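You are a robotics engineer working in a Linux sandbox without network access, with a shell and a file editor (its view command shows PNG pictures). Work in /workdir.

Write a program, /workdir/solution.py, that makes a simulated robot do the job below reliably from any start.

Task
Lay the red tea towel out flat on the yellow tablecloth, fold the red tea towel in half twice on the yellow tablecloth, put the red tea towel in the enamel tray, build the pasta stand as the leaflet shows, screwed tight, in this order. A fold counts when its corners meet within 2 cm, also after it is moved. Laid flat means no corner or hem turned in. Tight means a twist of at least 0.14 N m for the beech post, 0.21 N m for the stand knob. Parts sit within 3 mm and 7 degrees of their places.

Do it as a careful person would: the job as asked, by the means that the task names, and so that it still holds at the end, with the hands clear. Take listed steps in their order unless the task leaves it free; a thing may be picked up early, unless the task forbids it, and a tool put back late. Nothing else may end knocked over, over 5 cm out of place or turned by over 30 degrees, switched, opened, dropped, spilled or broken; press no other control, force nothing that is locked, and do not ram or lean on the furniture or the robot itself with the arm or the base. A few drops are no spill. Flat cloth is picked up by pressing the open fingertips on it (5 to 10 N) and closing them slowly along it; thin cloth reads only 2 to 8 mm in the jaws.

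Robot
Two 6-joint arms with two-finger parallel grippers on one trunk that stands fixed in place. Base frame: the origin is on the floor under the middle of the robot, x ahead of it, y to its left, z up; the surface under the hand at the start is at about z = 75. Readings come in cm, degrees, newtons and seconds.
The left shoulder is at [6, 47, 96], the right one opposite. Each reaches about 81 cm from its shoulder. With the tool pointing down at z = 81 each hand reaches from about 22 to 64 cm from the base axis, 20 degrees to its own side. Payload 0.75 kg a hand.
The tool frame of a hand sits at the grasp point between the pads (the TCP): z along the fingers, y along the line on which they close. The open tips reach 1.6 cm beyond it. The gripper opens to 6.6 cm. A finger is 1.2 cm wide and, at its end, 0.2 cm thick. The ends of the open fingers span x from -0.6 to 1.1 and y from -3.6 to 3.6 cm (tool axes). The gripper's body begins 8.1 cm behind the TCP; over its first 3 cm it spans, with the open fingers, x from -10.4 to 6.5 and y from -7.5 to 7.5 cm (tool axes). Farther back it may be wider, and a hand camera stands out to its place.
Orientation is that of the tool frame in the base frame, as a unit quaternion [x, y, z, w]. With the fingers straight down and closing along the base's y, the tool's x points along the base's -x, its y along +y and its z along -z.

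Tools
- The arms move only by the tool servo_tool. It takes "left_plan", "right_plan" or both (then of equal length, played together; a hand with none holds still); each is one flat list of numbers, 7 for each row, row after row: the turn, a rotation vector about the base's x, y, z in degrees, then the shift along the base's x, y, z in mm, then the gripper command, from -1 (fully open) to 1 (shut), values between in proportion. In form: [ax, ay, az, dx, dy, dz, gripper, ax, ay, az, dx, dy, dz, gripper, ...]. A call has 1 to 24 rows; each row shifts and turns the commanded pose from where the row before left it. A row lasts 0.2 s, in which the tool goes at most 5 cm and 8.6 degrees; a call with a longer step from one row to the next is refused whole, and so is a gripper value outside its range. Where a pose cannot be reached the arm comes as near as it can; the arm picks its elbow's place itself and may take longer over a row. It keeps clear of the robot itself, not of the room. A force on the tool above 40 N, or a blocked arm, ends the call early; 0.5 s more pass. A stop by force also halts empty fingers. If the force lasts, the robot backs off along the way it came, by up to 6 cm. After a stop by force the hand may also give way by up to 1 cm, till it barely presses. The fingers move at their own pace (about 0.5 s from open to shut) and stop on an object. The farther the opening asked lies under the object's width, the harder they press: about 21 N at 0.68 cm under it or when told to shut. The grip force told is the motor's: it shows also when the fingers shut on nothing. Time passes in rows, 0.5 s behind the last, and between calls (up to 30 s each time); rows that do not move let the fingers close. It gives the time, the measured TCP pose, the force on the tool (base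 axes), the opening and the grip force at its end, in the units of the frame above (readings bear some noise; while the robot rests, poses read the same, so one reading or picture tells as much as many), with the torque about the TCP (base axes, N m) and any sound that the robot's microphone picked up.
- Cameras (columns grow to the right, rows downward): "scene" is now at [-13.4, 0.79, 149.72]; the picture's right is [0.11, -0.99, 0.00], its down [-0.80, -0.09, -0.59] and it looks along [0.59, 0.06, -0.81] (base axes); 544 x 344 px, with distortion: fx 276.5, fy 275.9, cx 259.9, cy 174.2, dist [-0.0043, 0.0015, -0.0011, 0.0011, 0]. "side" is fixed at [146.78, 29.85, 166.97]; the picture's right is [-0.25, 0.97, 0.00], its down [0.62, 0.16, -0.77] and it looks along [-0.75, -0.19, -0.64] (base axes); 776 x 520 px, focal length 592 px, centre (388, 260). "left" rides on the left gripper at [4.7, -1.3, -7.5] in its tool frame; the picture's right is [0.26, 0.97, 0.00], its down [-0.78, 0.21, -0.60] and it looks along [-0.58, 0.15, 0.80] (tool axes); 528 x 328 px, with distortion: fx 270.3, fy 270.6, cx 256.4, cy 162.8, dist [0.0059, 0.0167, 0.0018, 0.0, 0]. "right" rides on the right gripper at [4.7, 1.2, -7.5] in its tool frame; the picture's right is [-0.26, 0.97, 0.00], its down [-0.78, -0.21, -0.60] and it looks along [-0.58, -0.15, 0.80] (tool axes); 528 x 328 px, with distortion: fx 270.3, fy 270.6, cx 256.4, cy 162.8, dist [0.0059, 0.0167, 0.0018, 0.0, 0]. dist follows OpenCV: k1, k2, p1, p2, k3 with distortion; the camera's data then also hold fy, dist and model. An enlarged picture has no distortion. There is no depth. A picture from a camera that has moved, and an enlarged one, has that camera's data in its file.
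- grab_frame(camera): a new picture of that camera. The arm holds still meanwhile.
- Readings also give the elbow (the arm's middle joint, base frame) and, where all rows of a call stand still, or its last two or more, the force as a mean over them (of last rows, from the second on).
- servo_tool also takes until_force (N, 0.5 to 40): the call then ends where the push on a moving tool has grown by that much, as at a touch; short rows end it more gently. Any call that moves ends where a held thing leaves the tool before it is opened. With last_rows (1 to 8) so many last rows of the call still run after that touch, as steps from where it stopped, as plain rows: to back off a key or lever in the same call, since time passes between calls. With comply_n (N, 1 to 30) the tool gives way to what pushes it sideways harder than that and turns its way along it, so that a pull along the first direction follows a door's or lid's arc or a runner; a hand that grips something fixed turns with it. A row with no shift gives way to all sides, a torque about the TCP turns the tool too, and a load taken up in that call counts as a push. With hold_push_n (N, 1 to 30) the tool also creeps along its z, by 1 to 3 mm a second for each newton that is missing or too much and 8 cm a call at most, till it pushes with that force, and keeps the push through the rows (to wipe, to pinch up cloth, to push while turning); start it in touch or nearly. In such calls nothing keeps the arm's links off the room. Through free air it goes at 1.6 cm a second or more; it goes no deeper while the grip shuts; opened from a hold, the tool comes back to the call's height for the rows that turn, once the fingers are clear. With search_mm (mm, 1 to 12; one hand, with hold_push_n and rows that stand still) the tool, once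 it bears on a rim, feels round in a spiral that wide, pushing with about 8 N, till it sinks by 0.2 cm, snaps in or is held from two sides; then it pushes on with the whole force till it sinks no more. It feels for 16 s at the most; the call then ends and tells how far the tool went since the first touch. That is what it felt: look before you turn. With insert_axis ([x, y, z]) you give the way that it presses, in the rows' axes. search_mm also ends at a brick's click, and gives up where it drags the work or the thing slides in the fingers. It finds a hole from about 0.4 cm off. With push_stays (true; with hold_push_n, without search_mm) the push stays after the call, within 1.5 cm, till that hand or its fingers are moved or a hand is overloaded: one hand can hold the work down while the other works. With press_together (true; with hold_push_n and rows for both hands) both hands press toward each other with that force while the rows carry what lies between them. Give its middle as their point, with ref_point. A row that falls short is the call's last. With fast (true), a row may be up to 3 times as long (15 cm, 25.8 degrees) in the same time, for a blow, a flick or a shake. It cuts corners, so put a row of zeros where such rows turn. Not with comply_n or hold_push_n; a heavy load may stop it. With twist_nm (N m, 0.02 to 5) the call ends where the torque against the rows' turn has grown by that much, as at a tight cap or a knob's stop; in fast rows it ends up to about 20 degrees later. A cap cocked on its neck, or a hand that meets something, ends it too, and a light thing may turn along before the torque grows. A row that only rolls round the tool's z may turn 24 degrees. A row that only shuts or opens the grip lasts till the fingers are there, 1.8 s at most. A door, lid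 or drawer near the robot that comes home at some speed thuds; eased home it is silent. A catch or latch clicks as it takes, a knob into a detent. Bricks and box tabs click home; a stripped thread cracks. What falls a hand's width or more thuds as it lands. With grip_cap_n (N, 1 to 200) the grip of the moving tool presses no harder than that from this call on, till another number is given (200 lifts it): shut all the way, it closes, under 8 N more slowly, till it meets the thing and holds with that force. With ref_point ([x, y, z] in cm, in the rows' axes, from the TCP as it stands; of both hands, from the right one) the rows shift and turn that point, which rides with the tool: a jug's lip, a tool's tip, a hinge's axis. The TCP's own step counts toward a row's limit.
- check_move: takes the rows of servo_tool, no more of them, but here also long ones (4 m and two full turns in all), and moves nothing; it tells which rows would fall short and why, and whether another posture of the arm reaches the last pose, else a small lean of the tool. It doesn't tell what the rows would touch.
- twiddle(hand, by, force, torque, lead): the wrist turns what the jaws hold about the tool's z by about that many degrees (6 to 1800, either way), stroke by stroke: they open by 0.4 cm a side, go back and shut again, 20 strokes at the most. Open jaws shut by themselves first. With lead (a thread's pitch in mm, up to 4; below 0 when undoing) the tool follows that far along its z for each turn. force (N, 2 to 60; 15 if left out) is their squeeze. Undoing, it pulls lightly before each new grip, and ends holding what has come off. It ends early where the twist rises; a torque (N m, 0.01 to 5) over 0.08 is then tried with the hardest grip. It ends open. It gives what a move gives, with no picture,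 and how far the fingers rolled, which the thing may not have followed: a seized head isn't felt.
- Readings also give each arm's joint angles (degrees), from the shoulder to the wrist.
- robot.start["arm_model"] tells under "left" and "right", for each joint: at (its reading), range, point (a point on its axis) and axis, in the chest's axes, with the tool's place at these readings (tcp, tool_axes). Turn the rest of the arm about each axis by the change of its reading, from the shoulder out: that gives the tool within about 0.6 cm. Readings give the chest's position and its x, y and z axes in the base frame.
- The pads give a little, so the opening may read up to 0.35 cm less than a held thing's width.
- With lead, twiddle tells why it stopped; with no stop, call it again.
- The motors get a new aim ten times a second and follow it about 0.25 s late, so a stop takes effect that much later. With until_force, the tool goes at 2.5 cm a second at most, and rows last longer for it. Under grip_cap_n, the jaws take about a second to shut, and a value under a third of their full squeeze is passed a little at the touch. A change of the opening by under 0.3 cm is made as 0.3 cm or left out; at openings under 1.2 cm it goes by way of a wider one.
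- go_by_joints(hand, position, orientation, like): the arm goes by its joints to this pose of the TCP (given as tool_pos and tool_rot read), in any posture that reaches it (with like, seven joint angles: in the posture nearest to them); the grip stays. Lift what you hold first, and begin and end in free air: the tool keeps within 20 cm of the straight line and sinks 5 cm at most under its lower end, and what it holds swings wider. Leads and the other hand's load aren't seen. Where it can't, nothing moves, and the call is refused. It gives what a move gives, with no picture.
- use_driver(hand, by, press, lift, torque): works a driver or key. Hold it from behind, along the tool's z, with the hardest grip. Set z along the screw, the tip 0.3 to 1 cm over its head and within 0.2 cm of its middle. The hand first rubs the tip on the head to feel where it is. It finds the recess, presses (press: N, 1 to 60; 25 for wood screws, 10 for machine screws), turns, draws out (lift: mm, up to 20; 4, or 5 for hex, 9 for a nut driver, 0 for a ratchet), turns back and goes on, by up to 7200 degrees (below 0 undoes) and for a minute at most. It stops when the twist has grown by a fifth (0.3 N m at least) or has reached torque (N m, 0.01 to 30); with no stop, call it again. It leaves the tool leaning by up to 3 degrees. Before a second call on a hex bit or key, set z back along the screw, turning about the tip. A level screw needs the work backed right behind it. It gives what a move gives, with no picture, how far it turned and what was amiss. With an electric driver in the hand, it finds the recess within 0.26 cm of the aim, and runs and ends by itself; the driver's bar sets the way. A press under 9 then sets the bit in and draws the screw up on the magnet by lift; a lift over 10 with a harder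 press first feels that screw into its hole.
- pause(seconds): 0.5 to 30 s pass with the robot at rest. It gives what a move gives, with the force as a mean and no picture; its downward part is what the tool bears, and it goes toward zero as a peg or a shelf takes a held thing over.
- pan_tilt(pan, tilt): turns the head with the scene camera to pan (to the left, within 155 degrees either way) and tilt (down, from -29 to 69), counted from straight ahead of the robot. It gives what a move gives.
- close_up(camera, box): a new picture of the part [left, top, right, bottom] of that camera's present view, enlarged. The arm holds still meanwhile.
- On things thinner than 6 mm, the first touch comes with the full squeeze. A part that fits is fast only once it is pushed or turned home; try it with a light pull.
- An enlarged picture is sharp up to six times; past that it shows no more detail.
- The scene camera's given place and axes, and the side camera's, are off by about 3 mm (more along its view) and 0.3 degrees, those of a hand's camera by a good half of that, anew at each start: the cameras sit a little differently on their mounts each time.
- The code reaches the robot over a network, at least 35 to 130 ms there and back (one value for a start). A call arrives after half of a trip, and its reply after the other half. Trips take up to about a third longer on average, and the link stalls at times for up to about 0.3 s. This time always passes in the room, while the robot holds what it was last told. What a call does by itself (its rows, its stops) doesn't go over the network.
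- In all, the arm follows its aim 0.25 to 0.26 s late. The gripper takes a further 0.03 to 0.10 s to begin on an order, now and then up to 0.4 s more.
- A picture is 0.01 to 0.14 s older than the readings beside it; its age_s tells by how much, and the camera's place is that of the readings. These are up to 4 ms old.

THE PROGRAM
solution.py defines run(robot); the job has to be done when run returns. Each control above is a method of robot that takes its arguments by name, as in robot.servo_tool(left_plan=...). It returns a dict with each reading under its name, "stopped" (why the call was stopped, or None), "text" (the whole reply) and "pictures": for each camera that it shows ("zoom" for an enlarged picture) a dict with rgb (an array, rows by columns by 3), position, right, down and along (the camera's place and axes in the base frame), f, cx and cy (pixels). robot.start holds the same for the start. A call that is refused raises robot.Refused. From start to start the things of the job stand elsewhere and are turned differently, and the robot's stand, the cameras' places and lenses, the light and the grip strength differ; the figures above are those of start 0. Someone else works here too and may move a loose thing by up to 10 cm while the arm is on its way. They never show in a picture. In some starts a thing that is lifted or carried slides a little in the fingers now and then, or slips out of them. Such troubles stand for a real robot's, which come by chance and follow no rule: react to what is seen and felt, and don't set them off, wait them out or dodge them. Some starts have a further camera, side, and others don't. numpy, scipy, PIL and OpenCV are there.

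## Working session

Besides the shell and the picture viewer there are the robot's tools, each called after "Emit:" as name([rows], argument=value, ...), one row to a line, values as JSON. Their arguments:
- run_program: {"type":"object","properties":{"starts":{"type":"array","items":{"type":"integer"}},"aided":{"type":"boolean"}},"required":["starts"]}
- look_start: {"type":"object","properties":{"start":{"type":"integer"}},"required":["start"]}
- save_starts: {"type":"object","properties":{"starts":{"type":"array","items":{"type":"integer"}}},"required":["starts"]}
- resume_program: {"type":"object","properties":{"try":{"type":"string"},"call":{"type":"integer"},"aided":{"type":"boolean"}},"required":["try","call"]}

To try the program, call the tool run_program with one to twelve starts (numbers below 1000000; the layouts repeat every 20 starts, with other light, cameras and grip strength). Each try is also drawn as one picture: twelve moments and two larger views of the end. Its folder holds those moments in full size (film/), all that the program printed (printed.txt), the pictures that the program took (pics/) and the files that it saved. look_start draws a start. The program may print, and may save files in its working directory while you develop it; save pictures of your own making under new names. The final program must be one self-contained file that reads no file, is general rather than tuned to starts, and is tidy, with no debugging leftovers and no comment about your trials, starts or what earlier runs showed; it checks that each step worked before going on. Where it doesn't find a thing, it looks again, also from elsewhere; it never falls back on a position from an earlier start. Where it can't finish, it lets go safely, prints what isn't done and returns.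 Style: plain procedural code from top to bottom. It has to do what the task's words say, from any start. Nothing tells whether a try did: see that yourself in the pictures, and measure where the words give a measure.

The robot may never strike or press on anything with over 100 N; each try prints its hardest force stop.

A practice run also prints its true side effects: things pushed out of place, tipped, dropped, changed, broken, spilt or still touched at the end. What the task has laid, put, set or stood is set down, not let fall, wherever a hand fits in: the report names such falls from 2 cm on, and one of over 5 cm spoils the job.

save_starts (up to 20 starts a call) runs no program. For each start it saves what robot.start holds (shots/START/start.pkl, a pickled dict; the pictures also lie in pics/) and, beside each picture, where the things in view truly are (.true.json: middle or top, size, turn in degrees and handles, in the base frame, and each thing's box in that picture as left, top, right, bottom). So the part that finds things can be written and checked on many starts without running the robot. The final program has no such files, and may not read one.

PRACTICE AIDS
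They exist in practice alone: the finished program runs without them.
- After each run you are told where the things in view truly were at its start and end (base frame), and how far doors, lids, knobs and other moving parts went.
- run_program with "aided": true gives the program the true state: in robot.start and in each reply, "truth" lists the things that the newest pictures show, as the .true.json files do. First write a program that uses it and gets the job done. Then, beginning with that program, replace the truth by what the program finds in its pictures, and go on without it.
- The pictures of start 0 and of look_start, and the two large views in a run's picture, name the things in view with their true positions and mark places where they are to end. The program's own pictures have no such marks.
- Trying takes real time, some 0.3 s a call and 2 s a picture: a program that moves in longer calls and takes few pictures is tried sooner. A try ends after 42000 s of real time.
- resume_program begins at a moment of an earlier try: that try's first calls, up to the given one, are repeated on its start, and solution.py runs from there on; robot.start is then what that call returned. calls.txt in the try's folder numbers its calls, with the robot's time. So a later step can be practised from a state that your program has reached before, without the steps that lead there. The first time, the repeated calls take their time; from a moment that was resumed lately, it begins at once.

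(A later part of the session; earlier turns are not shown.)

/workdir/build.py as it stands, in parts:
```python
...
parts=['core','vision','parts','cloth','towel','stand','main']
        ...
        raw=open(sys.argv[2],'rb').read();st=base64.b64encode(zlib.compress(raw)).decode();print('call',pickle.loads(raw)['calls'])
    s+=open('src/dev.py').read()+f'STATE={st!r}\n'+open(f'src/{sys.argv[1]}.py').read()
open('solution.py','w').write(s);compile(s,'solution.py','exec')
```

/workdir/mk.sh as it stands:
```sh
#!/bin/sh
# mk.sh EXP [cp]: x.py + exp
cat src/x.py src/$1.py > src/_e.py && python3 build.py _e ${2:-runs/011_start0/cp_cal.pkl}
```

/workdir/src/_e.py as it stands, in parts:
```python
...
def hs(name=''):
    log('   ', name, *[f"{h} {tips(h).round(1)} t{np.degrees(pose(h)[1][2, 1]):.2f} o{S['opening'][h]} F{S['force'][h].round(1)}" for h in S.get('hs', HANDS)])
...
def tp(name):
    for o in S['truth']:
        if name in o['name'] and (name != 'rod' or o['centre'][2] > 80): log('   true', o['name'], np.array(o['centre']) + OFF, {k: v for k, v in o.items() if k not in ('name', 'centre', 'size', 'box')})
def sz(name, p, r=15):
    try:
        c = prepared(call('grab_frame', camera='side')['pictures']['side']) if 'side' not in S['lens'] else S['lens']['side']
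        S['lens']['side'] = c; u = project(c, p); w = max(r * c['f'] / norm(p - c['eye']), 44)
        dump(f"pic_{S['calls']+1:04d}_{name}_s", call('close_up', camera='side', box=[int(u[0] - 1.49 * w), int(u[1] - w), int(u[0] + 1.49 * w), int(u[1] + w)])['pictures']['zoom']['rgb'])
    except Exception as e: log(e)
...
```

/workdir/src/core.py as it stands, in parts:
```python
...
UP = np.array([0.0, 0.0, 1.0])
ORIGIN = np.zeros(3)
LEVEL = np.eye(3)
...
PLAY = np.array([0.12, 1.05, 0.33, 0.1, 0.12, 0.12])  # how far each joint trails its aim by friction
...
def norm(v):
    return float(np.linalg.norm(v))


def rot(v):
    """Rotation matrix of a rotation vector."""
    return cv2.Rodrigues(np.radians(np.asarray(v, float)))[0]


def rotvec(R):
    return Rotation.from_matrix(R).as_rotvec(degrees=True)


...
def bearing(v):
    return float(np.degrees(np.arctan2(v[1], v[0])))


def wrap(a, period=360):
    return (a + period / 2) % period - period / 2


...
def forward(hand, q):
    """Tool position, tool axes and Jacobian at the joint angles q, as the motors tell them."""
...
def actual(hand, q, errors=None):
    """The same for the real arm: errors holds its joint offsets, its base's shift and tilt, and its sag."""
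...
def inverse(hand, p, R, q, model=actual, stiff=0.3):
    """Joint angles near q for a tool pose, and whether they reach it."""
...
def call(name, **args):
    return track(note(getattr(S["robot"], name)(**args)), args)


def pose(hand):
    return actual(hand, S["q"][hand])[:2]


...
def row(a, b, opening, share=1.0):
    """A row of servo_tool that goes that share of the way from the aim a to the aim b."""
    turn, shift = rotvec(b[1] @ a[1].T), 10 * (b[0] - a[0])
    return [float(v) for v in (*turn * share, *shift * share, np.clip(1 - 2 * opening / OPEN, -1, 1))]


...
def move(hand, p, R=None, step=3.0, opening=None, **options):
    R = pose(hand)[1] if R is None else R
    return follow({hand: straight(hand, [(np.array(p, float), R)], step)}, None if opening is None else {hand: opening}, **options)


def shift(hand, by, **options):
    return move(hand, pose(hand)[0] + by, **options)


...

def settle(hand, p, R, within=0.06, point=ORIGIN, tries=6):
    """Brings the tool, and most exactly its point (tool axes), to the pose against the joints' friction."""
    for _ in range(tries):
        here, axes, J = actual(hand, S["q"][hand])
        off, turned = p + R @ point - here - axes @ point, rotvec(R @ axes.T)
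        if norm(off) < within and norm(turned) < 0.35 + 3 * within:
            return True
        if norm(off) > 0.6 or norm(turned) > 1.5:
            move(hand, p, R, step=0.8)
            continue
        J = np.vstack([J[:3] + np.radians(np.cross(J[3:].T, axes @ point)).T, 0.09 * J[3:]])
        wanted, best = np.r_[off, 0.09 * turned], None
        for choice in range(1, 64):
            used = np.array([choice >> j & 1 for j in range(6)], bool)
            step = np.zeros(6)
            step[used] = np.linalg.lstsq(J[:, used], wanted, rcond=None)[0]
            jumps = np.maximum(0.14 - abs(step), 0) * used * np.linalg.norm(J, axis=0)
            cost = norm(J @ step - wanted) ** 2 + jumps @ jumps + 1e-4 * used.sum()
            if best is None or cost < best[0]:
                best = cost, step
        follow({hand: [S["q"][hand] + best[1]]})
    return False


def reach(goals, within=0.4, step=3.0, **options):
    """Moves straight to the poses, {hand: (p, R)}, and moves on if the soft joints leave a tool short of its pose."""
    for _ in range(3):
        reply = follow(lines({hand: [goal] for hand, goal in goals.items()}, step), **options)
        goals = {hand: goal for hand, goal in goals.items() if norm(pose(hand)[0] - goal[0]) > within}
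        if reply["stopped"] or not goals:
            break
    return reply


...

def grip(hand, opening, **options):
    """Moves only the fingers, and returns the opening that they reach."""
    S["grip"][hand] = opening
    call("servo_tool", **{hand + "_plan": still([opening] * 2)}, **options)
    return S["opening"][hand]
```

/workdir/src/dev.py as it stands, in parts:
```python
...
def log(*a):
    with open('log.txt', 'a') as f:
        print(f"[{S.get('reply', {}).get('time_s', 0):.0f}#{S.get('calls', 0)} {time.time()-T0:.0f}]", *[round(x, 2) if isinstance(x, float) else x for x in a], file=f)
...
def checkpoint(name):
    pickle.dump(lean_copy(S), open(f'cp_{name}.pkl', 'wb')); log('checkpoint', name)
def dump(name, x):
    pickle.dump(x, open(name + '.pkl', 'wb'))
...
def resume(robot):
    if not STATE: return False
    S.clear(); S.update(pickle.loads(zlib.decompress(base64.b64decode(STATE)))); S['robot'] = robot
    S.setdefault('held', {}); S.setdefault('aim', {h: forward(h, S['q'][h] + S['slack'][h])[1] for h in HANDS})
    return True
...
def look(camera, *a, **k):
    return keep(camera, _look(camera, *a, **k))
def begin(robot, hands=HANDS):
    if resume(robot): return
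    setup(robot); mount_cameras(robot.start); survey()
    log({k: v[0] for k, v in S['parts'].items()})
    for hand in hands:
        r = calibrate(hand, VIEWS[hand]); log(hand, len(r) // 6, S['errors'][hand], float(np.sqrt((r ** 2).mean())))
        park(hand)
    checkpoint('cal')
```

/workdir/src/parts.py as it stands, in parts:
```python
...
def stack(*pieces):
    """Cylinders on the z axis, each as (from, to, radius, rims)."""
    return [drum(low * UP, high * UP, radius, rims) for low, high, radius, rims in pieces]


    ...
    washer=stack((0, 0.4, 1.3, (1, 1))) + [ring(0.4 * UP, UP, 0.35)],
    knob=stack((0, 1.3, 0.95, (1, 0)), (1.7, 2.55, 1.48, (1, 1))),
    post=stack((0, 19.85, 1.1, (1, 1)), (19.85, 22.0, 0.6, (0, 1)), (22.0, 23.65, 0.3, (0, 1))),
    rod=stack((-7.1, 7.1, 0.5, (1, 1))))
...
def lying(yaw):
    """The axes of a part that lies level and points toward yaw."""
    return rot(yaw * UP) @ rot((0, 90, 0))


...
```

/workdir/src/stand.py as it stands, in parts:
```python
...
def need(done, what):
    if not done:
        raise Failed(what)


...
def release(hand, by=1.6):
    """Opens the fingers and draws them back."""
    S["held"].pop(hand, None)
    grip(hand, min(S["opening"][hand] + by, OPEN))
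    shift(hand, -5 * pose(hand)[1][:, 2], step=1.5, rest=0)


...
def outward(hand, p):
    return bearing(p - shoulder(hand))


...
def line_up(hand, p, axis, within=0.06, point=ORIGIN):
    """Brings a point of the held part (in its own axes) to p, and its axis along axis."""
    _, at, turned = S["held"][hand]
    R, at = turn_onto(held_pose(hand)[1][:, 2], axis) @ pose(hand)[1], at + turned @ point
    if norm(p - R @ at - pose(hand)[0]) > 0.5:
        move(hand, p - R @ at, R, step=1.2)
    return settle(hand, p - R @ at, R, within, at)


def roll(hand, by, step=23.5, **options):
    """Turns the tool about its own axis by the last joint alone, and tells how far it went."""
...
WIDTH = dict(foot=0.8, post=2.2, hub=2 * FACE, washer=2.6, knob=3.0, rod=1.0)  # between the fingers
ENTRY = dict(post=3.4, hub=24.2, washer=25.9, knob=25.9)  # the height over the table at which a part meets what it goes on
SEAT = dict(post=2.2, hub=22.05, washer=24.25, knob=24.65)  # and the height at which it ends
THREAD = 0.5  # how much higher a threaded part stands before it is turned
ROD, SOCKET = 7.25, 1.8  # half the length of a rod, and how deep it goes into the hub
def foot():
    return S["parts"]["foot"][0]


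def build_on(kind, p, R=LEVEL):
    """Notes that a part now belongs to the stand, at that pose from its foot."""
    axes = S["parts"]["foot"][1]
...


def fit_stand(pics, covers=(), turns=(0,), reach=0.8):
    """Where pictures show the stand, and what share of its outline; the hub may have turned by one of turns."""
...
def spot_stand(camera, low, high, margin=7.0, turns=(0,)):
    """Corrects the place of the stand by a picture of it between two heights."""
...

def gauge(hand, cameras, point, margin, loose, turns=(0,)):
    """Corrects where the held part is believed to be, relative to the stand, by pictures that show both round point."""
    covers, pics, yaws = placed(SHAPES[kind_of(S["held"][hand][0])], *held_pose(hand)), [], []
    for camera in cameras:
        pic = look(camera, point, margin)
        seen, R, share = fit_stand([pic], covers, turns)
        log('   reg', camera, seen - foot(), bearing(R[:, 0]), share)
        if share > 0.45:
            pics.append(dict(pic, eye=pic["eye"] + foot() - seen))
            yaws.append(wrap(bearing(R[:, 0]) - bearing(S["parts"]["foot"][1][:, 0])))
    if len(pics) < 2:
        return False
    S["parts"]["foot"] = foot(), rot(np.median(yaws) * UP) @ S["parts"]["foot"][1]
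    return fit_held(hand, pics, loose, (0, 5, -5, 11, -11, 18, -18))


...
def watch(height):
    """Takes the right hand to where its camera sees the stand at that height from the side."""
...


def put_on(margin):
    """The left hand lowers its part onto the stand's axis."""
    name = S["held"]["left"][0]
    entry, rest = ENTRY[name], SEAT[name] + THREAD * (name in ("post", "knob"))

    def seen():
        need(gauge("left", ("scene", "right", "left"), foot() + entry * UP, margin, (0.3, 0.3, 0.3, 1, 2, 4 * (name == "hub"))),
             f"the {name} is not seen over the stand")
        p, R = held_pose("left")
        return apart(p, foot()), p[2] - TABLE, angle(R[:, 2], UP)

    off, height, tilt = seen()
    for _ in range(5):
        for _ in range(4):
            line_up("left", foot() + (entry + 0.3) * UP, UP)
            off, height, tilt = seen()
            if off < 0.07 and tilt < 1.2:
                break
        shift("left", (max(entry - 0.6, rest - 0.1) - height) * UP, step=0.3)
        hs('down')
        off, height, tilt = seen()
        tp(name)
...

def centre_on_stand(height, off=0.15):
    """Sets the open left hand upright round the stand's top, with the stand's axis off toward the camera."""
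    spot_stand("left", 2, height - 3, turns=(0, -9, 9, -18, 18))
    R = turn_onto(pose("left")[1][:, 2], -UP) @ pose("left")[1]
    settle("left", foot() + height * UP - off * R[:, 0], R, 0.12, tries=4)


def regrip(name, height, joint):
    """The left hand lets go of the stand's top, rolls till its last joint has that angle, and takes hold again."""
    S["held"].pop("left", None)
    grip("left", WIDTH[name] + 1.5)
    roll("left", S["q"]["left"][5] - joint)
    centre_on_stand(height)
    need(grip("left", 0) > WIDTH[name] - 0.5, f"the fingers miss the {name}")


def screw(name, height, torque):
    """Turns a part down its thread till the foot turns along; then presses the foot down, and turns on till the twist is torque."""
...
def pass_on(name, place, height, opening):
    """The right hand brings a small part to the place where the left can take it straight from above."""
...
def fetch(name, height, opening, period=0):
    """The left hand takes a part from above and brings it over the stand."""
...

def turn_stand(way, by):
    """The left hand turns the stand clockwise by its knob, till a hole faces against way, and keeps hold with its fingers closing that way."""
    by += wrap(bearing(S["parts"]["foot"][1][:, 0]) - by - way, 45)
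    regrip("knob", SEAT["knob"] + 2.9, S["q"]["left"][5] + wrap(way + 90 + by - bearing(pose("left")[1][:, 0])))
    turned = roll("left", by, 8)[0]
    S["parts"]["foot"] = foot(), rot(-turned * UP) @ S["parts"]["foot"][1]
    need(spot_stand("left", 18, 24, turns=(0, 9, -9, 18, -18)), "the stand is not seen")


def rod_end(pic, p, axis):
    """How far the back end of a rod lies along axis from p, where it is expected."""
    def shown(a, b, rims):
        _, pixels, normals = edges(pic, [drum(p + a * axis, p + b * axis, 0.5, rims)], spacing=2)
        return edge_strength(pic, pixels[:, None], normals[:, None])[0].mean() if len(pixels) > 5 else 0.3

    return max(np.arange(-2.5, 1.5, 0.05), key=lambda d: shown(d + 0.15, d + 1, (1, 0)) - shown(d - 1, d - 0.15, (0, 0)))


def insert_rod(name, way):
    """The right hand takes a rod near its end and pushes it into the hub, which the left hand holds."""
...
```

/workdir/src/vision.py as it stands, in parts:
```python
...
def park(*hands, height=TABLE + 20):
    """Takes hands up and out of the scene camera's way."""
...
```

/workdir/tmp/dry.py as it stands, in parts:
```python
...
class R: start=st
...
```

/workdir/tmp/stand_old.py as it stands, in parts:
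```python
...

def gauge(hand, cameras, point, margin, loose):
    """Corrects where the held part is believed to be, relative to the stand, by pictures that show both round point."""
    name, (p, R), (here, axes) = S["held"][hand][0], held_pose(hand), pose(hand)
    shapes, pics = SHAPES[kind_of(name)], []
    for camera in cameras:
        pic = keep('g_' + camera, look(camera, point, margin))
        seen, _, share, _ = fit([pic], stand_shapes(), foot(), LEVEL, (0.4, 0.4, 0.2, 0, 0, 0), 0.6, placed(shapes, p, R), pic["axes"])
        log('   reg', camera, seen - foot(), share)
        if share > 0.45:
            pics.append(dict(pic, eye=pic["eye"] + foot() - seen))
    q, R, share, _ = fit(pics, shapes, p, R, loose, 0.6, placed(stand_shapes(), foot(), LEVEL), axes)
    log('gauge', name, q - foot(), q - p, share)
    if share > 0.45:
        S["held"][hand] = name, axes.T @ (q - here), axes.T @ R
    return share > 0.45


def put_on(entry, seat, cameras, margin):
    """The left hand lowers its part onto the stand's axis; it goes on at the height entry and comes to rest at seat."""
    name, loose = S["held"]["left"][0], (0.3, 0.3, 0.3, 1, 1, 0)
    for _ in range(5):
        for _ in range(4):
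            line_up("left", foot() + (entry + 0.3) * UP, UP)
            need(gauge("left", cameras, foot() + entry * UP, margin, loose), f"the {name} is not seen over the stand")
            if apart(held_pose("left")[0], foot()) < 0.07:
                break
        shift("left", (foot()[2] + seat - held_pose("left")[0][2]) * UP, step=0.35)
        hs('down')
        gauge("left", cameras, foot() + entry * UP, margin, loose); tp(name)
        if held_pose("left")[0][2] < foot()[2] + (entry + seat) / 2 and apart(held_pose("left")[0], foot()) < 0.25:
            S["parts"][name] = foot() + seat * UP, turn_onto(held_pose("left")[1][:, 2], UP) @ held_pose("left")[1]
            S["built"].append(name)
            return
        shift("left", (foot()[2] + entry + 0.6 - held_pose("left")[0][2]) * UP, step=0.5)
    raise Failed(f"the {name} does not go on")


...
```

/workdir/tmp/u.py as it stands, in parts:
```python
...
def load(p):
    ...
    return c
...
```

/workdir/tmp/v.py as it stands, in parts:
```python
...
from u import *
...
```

View /workdir/tmp/m.png

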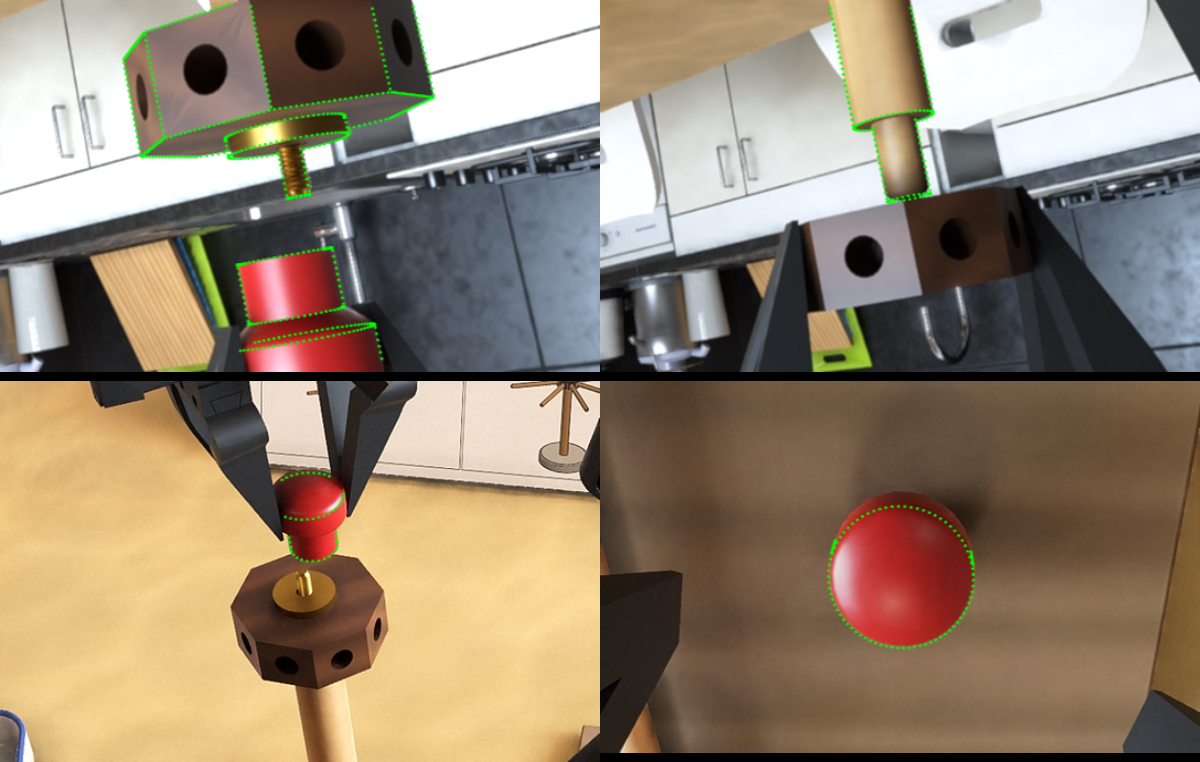

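```bash
cd /workdir && python3 - <<'E'
s=open('src/parts.py').read()
s=s.replace('knob=stack((0, 1.3, 0.95, (1, 0)), (1.7, 2.55, 1.48, (1, 1))),','knob=stack((0, 1.2, 0.98, (1, 0)), (1.65, 2.55, 1.49, (1, 1))),')
s=s.replace('post=stack((0, 19.85, 1.1, (1, 1)), (19.85, 22.0, 0.6, (0, 1)), (22.0, 23.65, 0.3, (0, 1))),','post=stack((0, 20, 1.1, (1, 1)), (20, 22.1, 0.6, (0, 1)), (22.1, 23.7, 0.27, (0, 1))),')
open('src/parts.py','w').write(s)

s=open('src/core.py').read()
a=s.index('def settle(');b=s.index('def reach(')
s=s[:a]+'''def settle(hand, p, R, within=0.06, point=ORIGIN, tries=6, along=ORIGIN):
    """Brings the tool, and most exactly its point (tool axes), to the pose against the joints' friction; errors along matter less."""
    scale = LEVEL - 0.75 * np.outer(along, along)
    for _ in range(tries):
        here, axes, J = actual(hand, S["q"][hand])
        off, turned = p + R @ point - here - axes @ point, rotvec(R @ axes.T)
        if norm(scale @ off) < within and norm(turned) < 0.6 + 3 * within:
            return True
        if norm(off) > 0.8 or norm(turned) > 2:
            move(hand, p, R, step=0.8)
            continue
        J = np.vstack([scale @ (J[:3] + np.radians(np.cross(J[3:].T, axes @ point)).T), 0.06 * J[3:]])
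        wanted, best = np.r_[scale @ off, 0.06 * turned], None
        for choice in range(1, 64):
            used = np.array([choice >> j & 1 for j in range(6)], bool)
            step = np.zeros(6)
            step[used] = np.linalg.lstsq(J[:, used], wanted, rcond=None)[0]
            doubt = 0.04 + np.maximum(0.14 - abs(step), 0) + 0.08 * abs(np.sign(step) * PLAY - S["slack"][hand])
            cost = norm(J @ step - wanted) ** 2 + norm(doubt * used * np.linalg.norm(J, axis=0)) ** 2
            if best is None or cost < best[0]:
                best = cost, step
        follow({hand: [S["q"][hand] + best[1]]})
    return False


'''+s[b:]
s=s.replace('''def grip(hand''','''def bias(pushes):
    """Takes the lead out of the joints and sets their aims so that the tools push, {hand: force in N}, where they are."""
    plans = {}
    for hand, push in pushes.items():
        q = S["q"][hand]
        slack = actual(hand, q)[2][:3].T @ push / STIFFNESS
        plans[hand + "_plan"] = row(forward(hand, q + S["slack"][hand]), forward(hand, q + slack), S["grip"][hand])
        S["slack"][hand] = slack
    return call("servo_tool", **plans)


def grip(hand''')
s=s.replace('''
S = {}''','''STIFFNESS = np.array([2.0, 8.0, 7.0, 0.4, 1.1, 0.4])  # of the joints, in N cm per square degree

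S = {}''')
open('src/core.py','w').write(s)

s=open('src/stand.py').read()
s=s.replace('return settle(hand, p - R @ at, R, within, at)','return settle(hand, p - R @ at, R, within, at, along=axis)')
s=s.replace('''ENTRY = dict(post=3.4, hub=24.2, washer=25.9, knob=25.9)''','''ENTRY = dict(post=3.4, hub=24.35, washer=25.9, knob=25.9)''')
s=s.replace('SEAT = dict(post=2.2, hub=22.05, washer=24.25, knob=24.65)','SEAT = dict(post=2.2, hub=22.2, washer=24.4, knob=24.8)')
s=s.replace('THREAD = 0.5 ','THREAD = 0.55 ')
s=s.replace('''def gauge(hand, cameras, point, margin, loose, turns=(0,)):''','''def gauge(hand, cameras, point, margin, loose):''').replace('fit_stand([pic], covers, turns)','fit_stand([pic], covers)')
s=s.replace('''margin, (0.3, 0.3, 0.3, 1, 2, 4 * (name == "hub"))),
''','''margin, loose),
''').replace('''    def seen():
''','''    loose = (0.3, 0.3, 0.3, *dict(post=(1, 1, 0), hub=(0.3, 1, 4)).get(name, ORIGIN))

    def seen():
''').replace('''"knob"))

    loose''','''"knob"))
    loose''')
s=s.replace('''    settle("left", foot() + height * UP - off * R[:, 0], R, 0.12, tries=4)''','''    settle("left", foot() + height * UP - off * R[:, 0], R, 0.12, tries=4, along=0.8 * UP)''')
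s=s.replace('''    centre_on_stand(height)
    need(''','''    centre_on_stand(height)
    bias({"left": -4 * UP})
    need(''')
s=s.replace('def centre_on_stand(height, off=0.15):','def centre_on_stand(height, off=0.25):')
a=s.index('def turn_stand(');b=s.index('def rod_end(')
s=s[:a]+'''def turn_stand(way, by):
    """The left hand lifts the stand by its knob, turns it clockwise till a hole faces against way, and keeps hold."""
    yaw = bearing(-pose("left")[1][:, 0])
    regrip("knob", SEAT["knob"] + 3.1, wrap(S["q"]["left"][5] + way + 90 + by - yaw))
    by += wrap(bearing(S["parts"]["foot"][1][:, 0]) - by - way, 45)
    p = pose("left")[0]
    bias({"left": 9 * UP})
    move("left", p + 0.7 * UP, step=0.5, free=False)
    hs('lifted')
    turned = roll("left", by, 15)[0]
    S["parts"]["foot"] = foot(), rot(-turned * UP) @ S["parts"]["foot"][1]
    move("left", p - 0.1 * UP, step=0.5, free=False)
    bias({"left": -4 * UP})
    hs('lowered')
    need(spot_stand("left", 18, 24, turns=(0, 9, -9, 18, -18)), "the stand is not seen")
    tp('hub'); tp('foot')


'''+s[b:]
a=s.index('    for _ in range(5):\n        shift("right", 0.7')
s=s[:a]+'''    checkpoint('aimed')
    (start, axes), hold = pose("right"), S["q"]["left"]
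    for k in range(14):
        gone = (pose("right")[0] - start) @ inward
        aim = inverse("right", start + (gone + 0.45) * inward, axes, S["q"]["right"])[0]
        follow({"right": [aim], "left": [hold]}, free=False)
        log('  in', (pose("right")[0] - start) @ inward, np.cross(pose("right")[0] - start, inward), S["force"]["right"] @ inward, 'L', pose("left")[0] - actual("left", hold)[0], S["force"]["left"] @ inward)
        text2(S["reply"])
        if k % 3 == 2:
            look("scene", mouth - 3 * inward, 7)
            tp('rod'); tp('hub')
        if S["force"]["right"] @ inward < -27:
            break
    bias({"right": ORIGIN, "left": ORIGIN})
    release("right")
    build_on("rod", mouth + (SOCKET - ROD) * inward - foot(), lying(bearing(inward)))
'''
open('src/stand.py','w').write(s)

s=open('src/dev.py').read()
s=s.replace("def begin(",'''_follow = follow
def follow(ways, *a, **k):
    before = {h: (S['q'][h].copy(), S['slack'][h].copy()) for h in ways}
    r = _follow(ways, *a, **k)
    with open('moves.pkl', 'ab') as f:
        pickle.dump((S['calls'], before, {h: np.array(w) for h, w in ways.items()}, {h: (S['q'][h], S['slack'][h], S['force'][h], r[h + '_moment']) for h in ways}, k), f)
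    return r
def text2(r):
    for l in r['text'].split('\\n'):
        if any(k in l.lower() for k in ('sound', 'click', 'crack', 'thud', 'heard')): log('   |', l[:200])
def begin(''')
open('src/dev.py','w').write(s)
E
cat > src/s6.py <<'E'

def run(robot):
    resume(robot); S['hs'] = ['left']; S['built'] = []
    for n in ('post', 'hub', 'washer'): build_on(n, SEAT[n] * UP, S['parts']['foot'][1])
    place = S['place']
    pass_on('knob', place, 1.4, 4.5); park('right'); fetch('knob', 1.5, 4.5); watch(26); put_on(4); park('right'); checkpoint('k1')
    screw('knob', SEAT['knob'] + 3.35, 0.25); build_on('knob', SEAT['knob'] * UP); checkpoint('knob')
    regrip('knob', SEAT['knob'] + 3.1, 100)
    for t in (0.12, 0.18, 0.24, 0.3):
        stop = roll('left', 30, 1.5, twist_nm=t)[1]; text2(S['reply']); log('probe', t, stop); look('scene', foot() + 13 * UP, 14); tp('knob'); tp('post'); tp('foot')
        if not stop: break
        regrip('knob', SEAT['knob'] + 3.1, 100)
    way = outward('left', foot()) + 110
    turn_stand(way, 25); checkpoint('r0'); insert_rod('rod %d' % min(range(8), key=lambda k: S['parts']['rod %d' % k][0][1]), way); sz('rod', foot() + 22 * UP, 15); tp('rod'); tp('hub'); checkpoint('r1')
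E
cat >> tmp/dry.py <<'E'
ns['bias']=ns['text2']=lambda *a,**k:None
globals().update(ns)
E
cat > tmp/d1.py <<'E'
exec(open('/workdir/tmp/dry.py').read())
VERB=1;run(R);print(S['q'])
E
./mk.sh s6 runs/045_start0/cp_washer.pkl && python3 tmp/d1.py 2>&1 | tail -6
```

```text
call 272
right 18 maxstep 5.0 lo [-19. -18.  78.   1.  36.  -5.] hi [ 62.  23. 111.   1.  88.  -1.] [ 35.1   7.6 100.6]
right 18 maxstep 5.0 lo [-19. -18.  78.   1.  36.  -5.] hi [ 62.  23. 111.   1.  88.  -1.] [ 30.7 -54.9 103.4]
right 17 maxstep 14.0 lo [-19. -18. 111. -86.  38.  -5.] hi [ 64.   4. 153.   1.  88. 143.] [ 28.9 -28.9  81.7]
right 22 maxstep 16.0 lo [  53.  -10.   77. -112.   34.  -33.] hi [ 54.  26. 148.  22.  42. 162.] [37.8  5.6 97.7]
right 5 maxstep 4.0 lo [ 56.  38.  38.  15.  54. -24.] hi [ 57.  48.  50.  16.  55. -22.] [ 39.3  10.9 101.5]
{'left': array([  35.75,   16.79,   73.36,    2.5 ,   89.96, -147.37]), 'right': array([ 55.92,  37.74,  49.51,  15.92,  54.24, -23.83])}
```

Emit:
resume_program(try="045_start0", call=272, aided=true)

```text
start 0: the program ran to its end; ended at 705 s after 257 calls; force stops 0; side effects: stand knob is still touched; picture: runs/046_start0/film.png
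truly, at the start (base frame, cm): red tea towel middle [46.5, 27.4, 76.0], its own corners [[29.7, 34.5, 75.1], [28.4, 21.3, 75.1], [63.8, 21.8, 75.1], [61.5, 36.3, 75.1]], 51% lying open; yellow tablecloth top [58.6, 16.1, 75.0], turned -90.0 degrees; towel tray top [39.6, 48.6, 75.4], turned -75.0 degrees; marble foot middle [50.1, 3.1, 77.6], turned -90.0 degrees; walnut hub middle [34.6, 5.1, 77.0], turned -90.0 degrees; brass washer middle [49.1, -12.9, 76.9], turned -90.0 degrees; drying rod middle [36.1, -2.4, 77.1], turned -90.0 degrees; drying rod middle [36.1, -6.2, 77.1], turned -90.0 degrees; drying rod middle [36.1, -10.0, 77.1], turned -90.0 degrees; drying rod middle [36.1, -13.8, 77.1], turned -90.0 degrees; drying rod middle [36.1, -17.6, 77.1], turned -90.0 degrees; drying rod middle [36.1, -21.4, 77.1], turned -90.0 degrees; drying rod middle [36.1, -25.2, 77.1], turned -90.0 degrees; drying rod middle [36.1, -29.0, 77.1], turned -90.0 degrees; beech post middle [55.6, -17.8, 77.7], turned 0.0 degrees; stand knob middle [49.1, -20.9, 77.4], turned -90.0 degrees
truly, at the end (base frame, cm): red tea towel middle [39.1, 46.5, 78.1], its own corners [[37.5, 51.9, 75.5], [33.5, 44.3, 75.5], [46.5, 45.6, 75.5], [40.7, 50.4, 75.5]], 21% lying open; yellow tablecloth top [58.6, 16.1, 75.0], turned -90.0 degrees; towel tray top [39.6, 48.6, 75.4], turned -75.0 degrees; marble foot middle [40.9, 22.0, 76.7], turned -40.0 degrees; walnut hub middle [41.0, 21.9, 98.3], turned 25.0 degrees; brass washer middle [41.1, 21.9, 99.6], turned 62.0 degrees; drying rod middle [35.8, -2.1, 77.1], turned -90.0 degrees; drying rod middle [35.8, -5.9, 77.1], turned -90.0 degrees; drying rod middle [35.8, -9.7, 77.1], turned -90.0 degrees; drying rod middle [35.9, -13.5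, 77.1], turned -90.0 degrees; drying rod middle [35.9, -17.3, 77.1], turned -90.0 degrees; drying rod middle [36.0, -21.1, 77.1], turned -90.0 degrees; drying rod middle [36.0, -24.8, 77.1], turned -90.0 degrees; drying rod middle [37.3, 12.0, 77.2], turned -14.0 degrees; beech post middle [41.0, 22.0, 89.1], turned -128.0 degrees; stand knob middle [41.0, 22.0, 101.4], turned -70.0 degrees
```

```bash
cd /workdir && cat > lg.sh <<'E'
#!/bin/sh
r=${3:-$(ls -d runs/* | tail -1)}; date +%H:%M; echo $r; sed -e 's/  */ /g' -e "s/'foot_top_z'/z/" -e "s/'yaw': //" -e "s/'tilt': /t/" -e 's/true [a-z]* /T/' -e 's/stopped: servo_tool stopped in/STOP/' -e 's/; the commanded.*//' -e 's/\[ /[/g' -e 's/ \]/]/g' -e 's/^\[\([0-9]*\)#\([0-9]*\) [0-9]*\]/\1#\2/' $r/log.txt | grep -v "${1:-zzzz}" | cut -c1-${2:-170}; grep -A12 Traceback $r/printed.txt | tail -5
E
./lg.sh 'reg \|roll -\|stand \[\|  *down \[' 150
```

```text
11:29
runs/046_start0
365#274 spot knob [49.31 -20.36 75.9] [-0.25 0.43 0.] [0. 0. -0.] 0.89
373#281 take knob [-0. -0.04 -0.07] [-0.55 0.17 -0.41] [-5.06 -3.03 1.2] 2.88
395#292 spot knob [34.76 5.22 75.9] [-0.01 0.05 -0.] [0. -0. 0.] 0.96
405#300 take knob [-0. -0.05 0.] [0.27 0.05 0.03] [-2.59 3.92 1.32] 2.81
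414#305 held knob [0.32 -0.41 26.82] by [0.02 -0.01 0.2] at [0.23 -0.01 3.29] axis [0. 0. -1.] tilt 1.08 0.65
418#309 held knob [-0.06 -0.02 26.24] by [0.02 0.02 -0.07] at [0.25 0.01 3.22] axis [0. 0. -1.] tilt 0.15 0.67
423#310 down left [42. 20.9 102.1] t-0.26 o2.81 F[8.2 -4.8 4.1]
423#313 held knob [-0.03 0.02 25.45] by [-0.02 -0.03 0.02] at [0.23 -0.02 3.25] axis [0. 0. -1.] tilt 0.27 0.71
423#313 Tknob [42.3 20.95 102.] {-5.0, t0, z: [100.4, 103.5]}
430#314 checkpoint k1
444#324 roll 320 319.7 [0.35, 0.03, 0.02] [-0.9 1.6 0.4] [41.93 21.56 102.77] [-0.26 -1.58 0.] 2.77
444#325 Tknob [42.3 21.45 102.1] {34.0, t2, z: [100.5, 103.7]}
444#325 Tfoot [41.8 20.85 76.9] {-131.0, t2, z: [75.0, 78.8]}
459#334 roll 320 319.9 [0.06, 0.21, 0.01] [-1.6 0.6 0.] [41.73 21.27 102.97] [-0.59 -0.68 0.] 2.84
459#335 Tknob [41.9 21.25 102.] {74.0, t1, z: [100.4, 103.6]}
459#335 Tfoot [41.4 21.05 76.8] {-161.0, t1, z: [75.0, 78.7]}
474#344 roll 320 319.09 [0.12, 0.16, 0.01] [-4.8 2.2 0.] [41.68 21.36 103.09] [-0.41 -0.98 0.] 2.81
474#345 Tknob [41.4 21.45 101.9] {116.0, t2, z: [100.3, 103.5]}
474#345 Tfoot [40.7 21.15 76.9] {154.0, t2, z: [74.9, 78.8]}
490#355 roll 320 319.82 [-0.02, 0.05, 0.08] [-1.6 1.3 -0.5] [41.95 21.56 102.89] [-0.08 -0.31 0.] 2.7
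490#356 Tknob [41.3 21.75 102.2] {-178.0, t5, z: [100.4, 103.9]}
490#356 Tfoot [42.8 19.95 77.3] {93.0, t5, z: [74.8, 79.8]}
506#365 roll 320 319.8 [0.06, 0.25, 0.05] [-4.4 1.6 -1.1] [41.74 21. 103.7] [0.16 -0.46 0.] 2.48
506#366 Tknob [43.5 20.55 102.1] {-105.0, t5, z: [100.3, 103.8]}
506#366 Tfoot [41.3 20.45 77.2] {74.0, t5, z: [74.8, 79.6]}
522#375 roll 320 319.37 [0.02, 0.01, 0.05] [-4.4 1.4 0.4] [42.17 21.54 102.89] [-0.46 -1.23 0.] 2.81
522#376 Tknob [42.2 21.55 101.6] {-58.0, t1, z: [100.0, 103.2]}
522#376 Tfoot [42. 21.15 76.8] {29.0, t1, z: [75.0, 78.6]}
537#384 roll 320 319.3 [0.0, 0.09, 0.02] [-5.5 3. -0.9] [41.29 21.45 103.2] [-0.16 -0.91 0.] 2.84
537#385 Tknob [41.6 21.35 101.6] {-19.0, t2, z: [100.0, 103.2]}
537#385 Tfoot [41.1 20.85 76.9] {19.0, t2, z: [74.9, 78.8]}
553#395 roll 320 319.73 [0.11, 0.2, 0.04] [0.1 0.3 0.2] [41.6 21.95 102.7] [-0.61 -1.42 0.] 2.84
553#396 Tknob [41.8 21.95 101.4] {23.0, t1, z: [99.9, 103.0]}
553#396 Tfoot [41.7 21.65 76.8] {-24.0, t1, z: [75.0, 78.6]}
566#405 STOP row 3 (left hand): the torque grew by the amount asked
566#405 roll 320 42.51 [-0.15, -0.24, -0.12] [-3. 1.8 0.] [41.47 21.35 103.13] [0.51 1.05 0.] 2.81
566#406 Tknob [41.7 21.65 101.4] {-20.0, t0, z: [99.8, 102.9]}
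566#406 Tfoot [41.7 21.65 76.7] {-23.0, t0, z: [75.0, 78.4]}
569#408 roll 117.96 117.48 [-0.11, -0.15, -0.01] [-5.5 3.7 -2.1] [41.45 21.42 103.42] [0.46 -0.38 0.] 4.5
574#413 Tfoot [41.7 21.65 76.7] {-23.0, t0, z: [75.0, 78.4]}
574#413 Tpost [41.7 21.65 89.1] {-106.0, t0, z: [77.2, 100.9]}
574#413 Tknob [41.7 21.65 101.4] {-19.0, t0, z: [99.8, 102.9]}
575#414 pressed left [41.6 21.7 101.3] t0.22 o2.81 F[0.8 -0.6 13.5]
582#415 STOP row 17 (left hand): the torque grew by the amount asked
582#415 roll 36 21.21 [0.01, -0.09, -0.08] [-0.5 -0.6 3.9] [41.79 21.36 102.75] [0.52 0.96 0.] 2.81
582#415 | left_contact_force: [-0.5, -0.6, 3.9] left_moment: [0.01, -0.09, -0.08] left_opening: 2.81 left_grasp_force: 21.1 stops so far: 1 stopped in
582#416 Tfoot [41.7 21.65 76.7] {-23.0, t0, z: [75.0, 78.4]}
582#416 Tpost [41.7 21.65 89.1] {-111.0, t0, z: [77.2, 100.9]}
582#416 Tknob [41.7 21.65 101.4] {-35.0, t0, z: [99.8, 102.9]}
582#416 checkpoint knob
594#426 STOP row 6 (left hand): the torque grew by the amount asked
594#426 roll 30 4.88 [0.01, 0.07, -0.14] [1.6 -1.4 1.9] [41.66 22.02 102.85] [-0.8 -1.23 0.] 2.81
594#426 probe 0.12 True
594#427 Tknob [41.6 21.85 101.4] {-41.0, t0, z: [99.8, 102.9]}
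594#427 Tpost [41.6 21.85 89.1] {-116.0, t0, z: [77.2, 100.9]}
594#427 Tfoot [41.6 21.85 76.7] {-28.0, t0, z: [75.0, 78.4]}
602#434 STOP row 6 (left hand): the torque grew by the amount asked
602#434 roll 30 5.64 [0.07, 0.1, 0.03] [2.4 -1.5 2.9] [41.47 22.08 102.61] [0. -0.48 0.] 2.81
602#434 probe 0.18 True
602#435 Tknob [41.5 21.85 101.4] {-43.0, t0, z: [99.8, 102.9]}
602#435 Tpost [41.5 21.85 89.1] {-117.0, t0, z: [77.2, 100.9]}
602#435 Tfoot [41.5 21.85 76.7] {-29.0, t0, z: [75.0, 78.4]}
610#442 STOP row 6 (left hand): the torque grew by the amount asked
610#442 roll 30 5.61 [0.06, 0.06, -0.02] [1.5 -1.4 1.7] [41.38 21.87 102.94] [0.51 -0.73 0.] 2.81
610#442 probe 0.24 True
610#443 Tknob [41.5 21.85 101.4] {-43.0, t0, z: [99.8, 102.9]}
610#443 Tpost [41.5 21.85 89.1] {-117.0, t0, z: [77.2, 100.9]}
610#443 Tfoot [41.5 21.85 76.7] {-29.0, t0, z: [75.0, 78.4]}
622#450 STOP row 19 (left hand): the torque grew by the amount asked
622#450 roll 30 24.71 [0.2, 0.19, -0.08] [1. -1.4 3.3] [41.51 22.06 102.93] [0.13 -0.49 0.] 2.81
622#450 probe 0.3 True
622#451 Tknob [41.4 21.85 101.3] {-60.0, t0, z: [99.8, 102.9]}
622#451 Tpost [41.4 21.75 89.1] {-119.0, t0, z: [77.2, 100.9]}
622#451 Tfoot [41.4 21.75 76.7] {-31.0, t0, z: [75.0, 78.4]}
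631#459 roll 238.33 237.64 [-0.02, -0.04, 0.02] [-4.6 3.3 -3.2] [41.25 22.17 102.79] [-1.43 -2.95 0.] 4.54
638#466 lifted left [41.3 21.7 101.7] t-0.58 o2.81 F[-3.8 2.5 -12.9]
639#467 roll 5.27 4.66 [-0.15, -0.03, 0.04] [0.3 1.2 -10.7] [40.97 21.63 103.3] [-0.69 0.68 0.] 2.81
641#469 lowered left [41.3 21.8 101.1] t-0.85 o2.81 F[1.8 -1.1 3.8]
641#470 Thub [41.2 21.85 98.4] {29.0, t1, z: [97.2, 99.5]}
641#470 Tfoot [41. 21.95 76.8] {-37.0, t1, z: [75.0, 78.5]}
641#470 checkpoint r0
646#472 spot rod 7 [36.36 -28.58 77.1] [0.02 0.35 0.] [-0. 0. 0.58] 0.93
653#478 take rod 7 [0. 0.02 0.] [0.33 0.14 -0.03] [-1.12 -2.9 2.97] 0.86
658#480 held rod 7 [-3.49 -12.19 21.94] by [-0.06 -0.01 0.09] at [-2.14 -0.01 3.13] axis [-0.74 -0. 0.67] tilt 90.86 0.95
658#480 Trod [37.7 9.55 96.9] {-17.0, t89, z: [96.2, 97.6]}
664#486 held rod 7 [-2.83 -10.23 23.14] by [0.13 -0.11 0.17] at [-2.01 -0.12 3.3] axis [-0.74 -0. 0.67] tilt 90.35 0.97
664#486 off [0.19 -0.06 0.19] 0.99
668#491 held rod 7 [-2.93 -9.94 23.16] by [-0.01 -0.16 0.18] at [-2.02 -0.28 3.49] axis [-0.74 -0.01 0.67] tilt 90.35 0.98
668#491 off [0.18 -0.06 0.15] 0.39
675#499 held rod 7 [-2.94 -9.71 23.11] by [0.07 -0.13 0.16] at [-1.94 -0.41 3.65] axis [-0.74 -0.01 0.67] tilt 90.01 0.96
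675#499 off [0.18 -0.06 0.04] 0.49
682#507 held rod 7 [-2.93 -9.85 22.99] by [-0.02 -0.14 0.16] at [-1.96 -0.55 3.81] axis [-0.74 -0.01 0.67] tilt 89.29 0.95
682#507 off [0.21 -0.07 0.13] 0.76
682#507 checkpoint aimed
684#508 in 0.08 [-0.08 0.03 -0.37] -8.42 L [0. 0. 0.] 1.33
685#509 in 0.36 [-0.35 0.11 -0.28] -9.53 L [0. 0. 0.] 1.08
686#510 in 0.51 [-0.36 0.11 -0.19] -8.59 L [0. 0. 0.] 0.75
686#511 Trod [37.6 12.25 99.] {-16.0, t91, z: [98.2, 99.7]}
686#511 Thub [41.2 21.85 98.3] {27.0, t0, z: [97.2, 99.5]}
688#512 in 0.6 [-0.41 0.13 -0.19] -12.54 L [0.04 0.07 -0.01] 2.42
689#513 in 0.66 [-0.41 0.13 -0.18] -14.19 L [0.07 0.12 -0.] 4.26
690#514 in 0.72 [-0.39 0.12 -0.15] -14.14 L [0.08 0.16 -0.02] 4.97
690#515 Trod [37.7 12.45 99.] {-16.0, t91, z: [98.3, 99.8]}
690#515 Thub [41.3 22.05 98.3] {27.0, t0, z: [97.2, 99.5]}
692#516 in 0.76 [-0.33 0.1 -0.04] -15.35 L [0.13 0.21 -0.01] 7.32
693#517 in 0.85 [-0.29 0.09 -0.03] -15.29 L [0.2 0.27 -0.] 1.76
694#518 in 0.97 [-0.29 0.09 -0.03] -17.7 L [0.23 0.4 0.01] 1.97
694#519 Trod [37.9 12.65 98.9] {-15.0, t92, z: [98.1, 99.8]}
694#519 Thub [41.4 22.25 98.3] {26.0, t0, z: [97.2, 99.5]}
695#520 in 1.02 [-0.32 0.1 0.04] -18.62 L [0.29 0.43 0.] 8.58
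696#521 in 1.0 [-0.29 0.09 0.06] -15.8 L [0.32 0.39 0.01] 6.57
698#522 in 1.03 [-0.29 0.09 0.02] -15.25 L [0.29 0.43 0.02] 1.88
698#523 Trod [37.9 12.75 98.9] {-15.0, t92, z: [98.1, 99.8]}
698#523 Thub [41.5 22.25 98.4] {26.0, t1, z: [97.2, 99.5]}
699#524 in 1.03 [-0.28 0.09 -0.] -13.07 L [0.27 0.44 0.02] 3.16
700#525 in 1.04 [-0.28 0.09 -0.01] -9.83 L [0.27 0.45 0.02] 1.62
704#529 Thub [41.4 22.15 98.3] {25.0, t0, z: [97.2, 99.5]}
704#529 checkpoint r1
```

```bash
cd /workdir && grep -E '#(48[5-6]|50[6-7]) ' runs/046_start0/log.txt | grep reg | cut -c1-100; python3 tmp/v.py 3 440 '0485_*,0486_*,0506_*,0507_*,0470_*,0480_*'
```

```text
[664#485 1020]    reg scene [-0.15  0.05  0.32] 28.05 0.86
[664#486 1022]    reg left [-0.02  0.08  0.1 ] 27.65 0.85
[682#506 1076]    reg scene [-0.13  0.06  0.29] 27.68 0.88
[682#507 1077]    reg left [-0.03  0.08  0.11] 27.33 0.82
```

View /workdir/tmp/m.png

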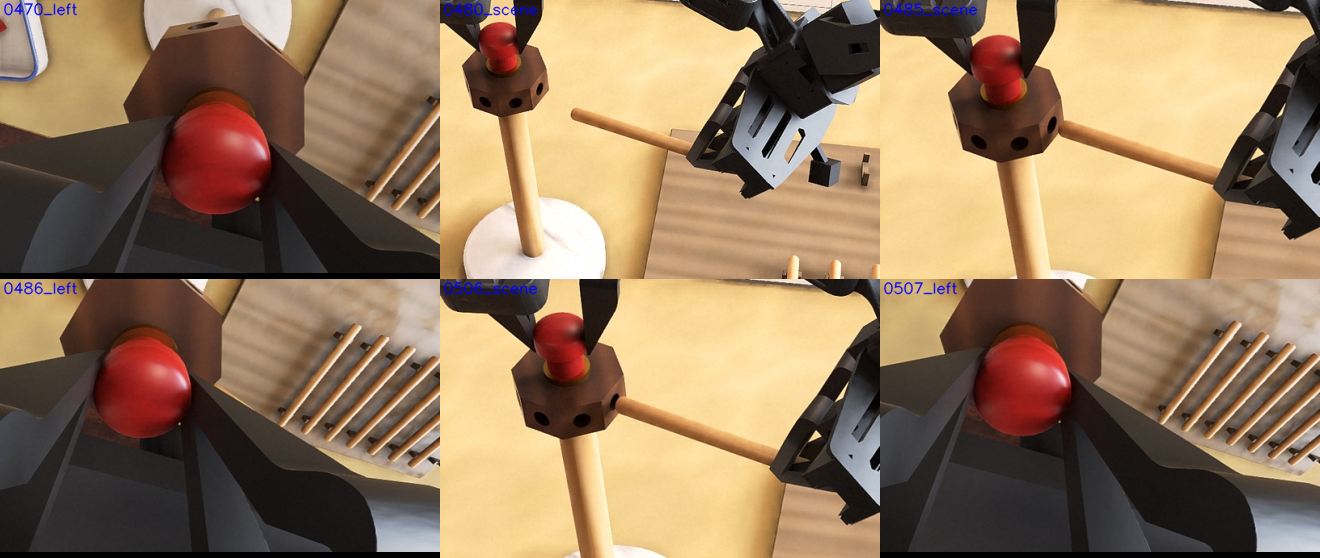

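```bash
cd /workdir
cat > tmp/t19.py <<'E'
import sys;sys.path.insert(0,'/workdir/tmp')
from u import *
np.set_printoptions(precision=2,suppress=True,linewidth=220,floatmode='fixed',sign=' ')
PLAY=np.array([0.12, 1.05, 0.33, 0.1, 0.12, 0.12])
def moves(run):
    f=open(run+'/moves.pkl','rb');out=[]
    while 1:
        try: out.append(pickle.load(f))
        except EOFError: return out
if __name__=='__main__':
  for c,b,w,a,k in moves('runs/046_start0'):
    for h in w:
        if h=='right' and 480<c<512:
            q,s=b[h];way=w[h];sl=s.copy();p=q
            for st in way:
                sl=np.clip(np.clip(sl,-PLAY,PLAY)+PLAY*(st-p)/.03,-PLAY,PLAY);p=st
            dc=way[-1]+sl-q-s
            print(c,len(way),'want',(way[-1]-q)[:5],'dc',dc[:5],'got',(a[h][0]-q)[:5])
E
python3 tmp/t19.py
```

```text
481 3 want [ 0.63  3.40 -7.86 -1.47  3.30] dc [ 0.63  5.48 -8.52 -1.47  3.54] got [ 0.43  5.98 -9.48 -1.65  4.07]
482 3 want [ 0.20 -2.58  1.62  0.18 -0.77] dc [ 0.20 -2.58  1.62  0.20 -0.77] got [ 0.19 -0.26  1.27  0.54 -1.03]
483 3 want [ 0.01 -2.33  0.34 -0.37  0.26] dc [ 0.01 -2.33  0.34 -0.37  0.26] got [ 0.01 -1.89  0.04 -0.09  0.14]
484 1 want [ 0.00 -0.33  0.00 -0.42  0.42] dc [ 0.00 -0.33 -0.00 -0.42  0.42] got [ 0.00 -0.46  0.02 -0.62  0.69]
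487 1 want [ 0.00  0.00  0.00  0.93 -0.19] dc [ 0.00  0.00  0.00  0.93 -0.19] got [ 0.02 -0.10 -0.02  0.38 -0.07]
488 1 want [ 0.47  0.00  0.00 -1.08 -0.35] dc [ 0.50  0.00  0.00 -1.28 -0.35] got [ 0.39 -0.05 -0.02 -0.62 -0.19]
489 1 want [ 0.00  0.00  0.00 -0.35  0.12] dc [-0.00  0.00 -0.00 -0.35  0.36] got [ 0.23 -0.07  0.21 -0.91 -0.23]
492 1 want [ 0.00  0.00  0.00  0.65 -0.24] dc [ 0.00  0.00  0.00  0.65 -0.48] got [ 0.02 -0.01 -0.00  0.41 -0.20]
493 1 want [ 0.00  0.00  0.00  0.21  0.00] dc [ 0.00  0.00  0.00  0.21  0.00] got [-0.02 -0.00  0.02  1.04 -0.09]
494 1 want [ 0.00  0.00  0.00 -0.84  0.00] dc [ 0.00  0.00  0.00 -0.84  0.00] got [ 0.01  0.03 -0.06 -0.95 -0.05]
495 1 want [ 0.00  0.00  0.00  0.12  0.11] dc [ 0.00  0.00  0.00  0.20  0.21] got [-0.01 -0.00  0.02  0.01 -0.11]
496 1 want [ 0.00  0.00  0.00  0.14  0.18] dc [ 0.00  0.00  0.00  0.14  0.18] got [ 0.01  0.02  0.02 -0.08  0.05]
497 1 want [ 0.00  0.00  0.00  0.20  0.00] dc [ 0.00  0.00  0.00  0.20 -0.00] got [-0.02 -0.02  0.08  0.61 -0.03]
500 1 want [ 0.00 -0.51  0.00 -0.49  1.05] dc [ 0.00 -0.86  0.00 -0.49  1.05] got [-0.01 -0.68 -0.02 -0.18  1.33]
501 1 want [ 0.00  0.00  0.57  0.00 -0.94] dc [ 0.00  0.00  0.84 -0.00 -0.94] got [ 0.03 -0.20  0.47 -0.16 -0.46]
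502 1 want [ 0.00  0.00  0.57  0.20 -0.94] dc [ 0.00  0.00  0.57  0.25 -0.94] got [ 0.01 -0.00  0.01  0.01 -0.40]
503 1 want [ 0.00  0.00  0.57  0.15 -0.55] dc [ 0.00  0.00  0.57  0.15 -0.55] got [-0.02  0.02  1.00 -0.40 -0.91]
504 1 want [ 0.00  0.00  0.00  1.09 -0.54] dc [ 0.00  0.00  0.00  1.09 -0.78] got [-0.02 -0.03  0.02  1.09 -0.72]
505 1 want [ 0.00  0.00  0.00  0.00  0.25] dc [ 0.00  0.00  0.00  0.00  0.31] got [ 0.02 -0.11  0.70  0.44 -0.70]
508 1 want [ 0.14  0.95 -1.61 -0.38  0.57] dc [ 0.35  2.56 -1.61 -0.38  0.57] got [ 0.37 -0.01 -0.18 -0.25  0.20]
509 1 want [-0.21  1.13 -1.71 -0.19  0.47] dc [-0.22  0.16 -0.27 -0.06  0.10] got [ 0.02  0.49 -1.31 -0.37  0.66]
510 1 want [-0.15  1.25 -1.42 -0.06  0.19] dc [ 0.08  0.60 -1.03 -0.23  0.37] got [-0.03  0.33 -0.56 -0.13  0.14]
```

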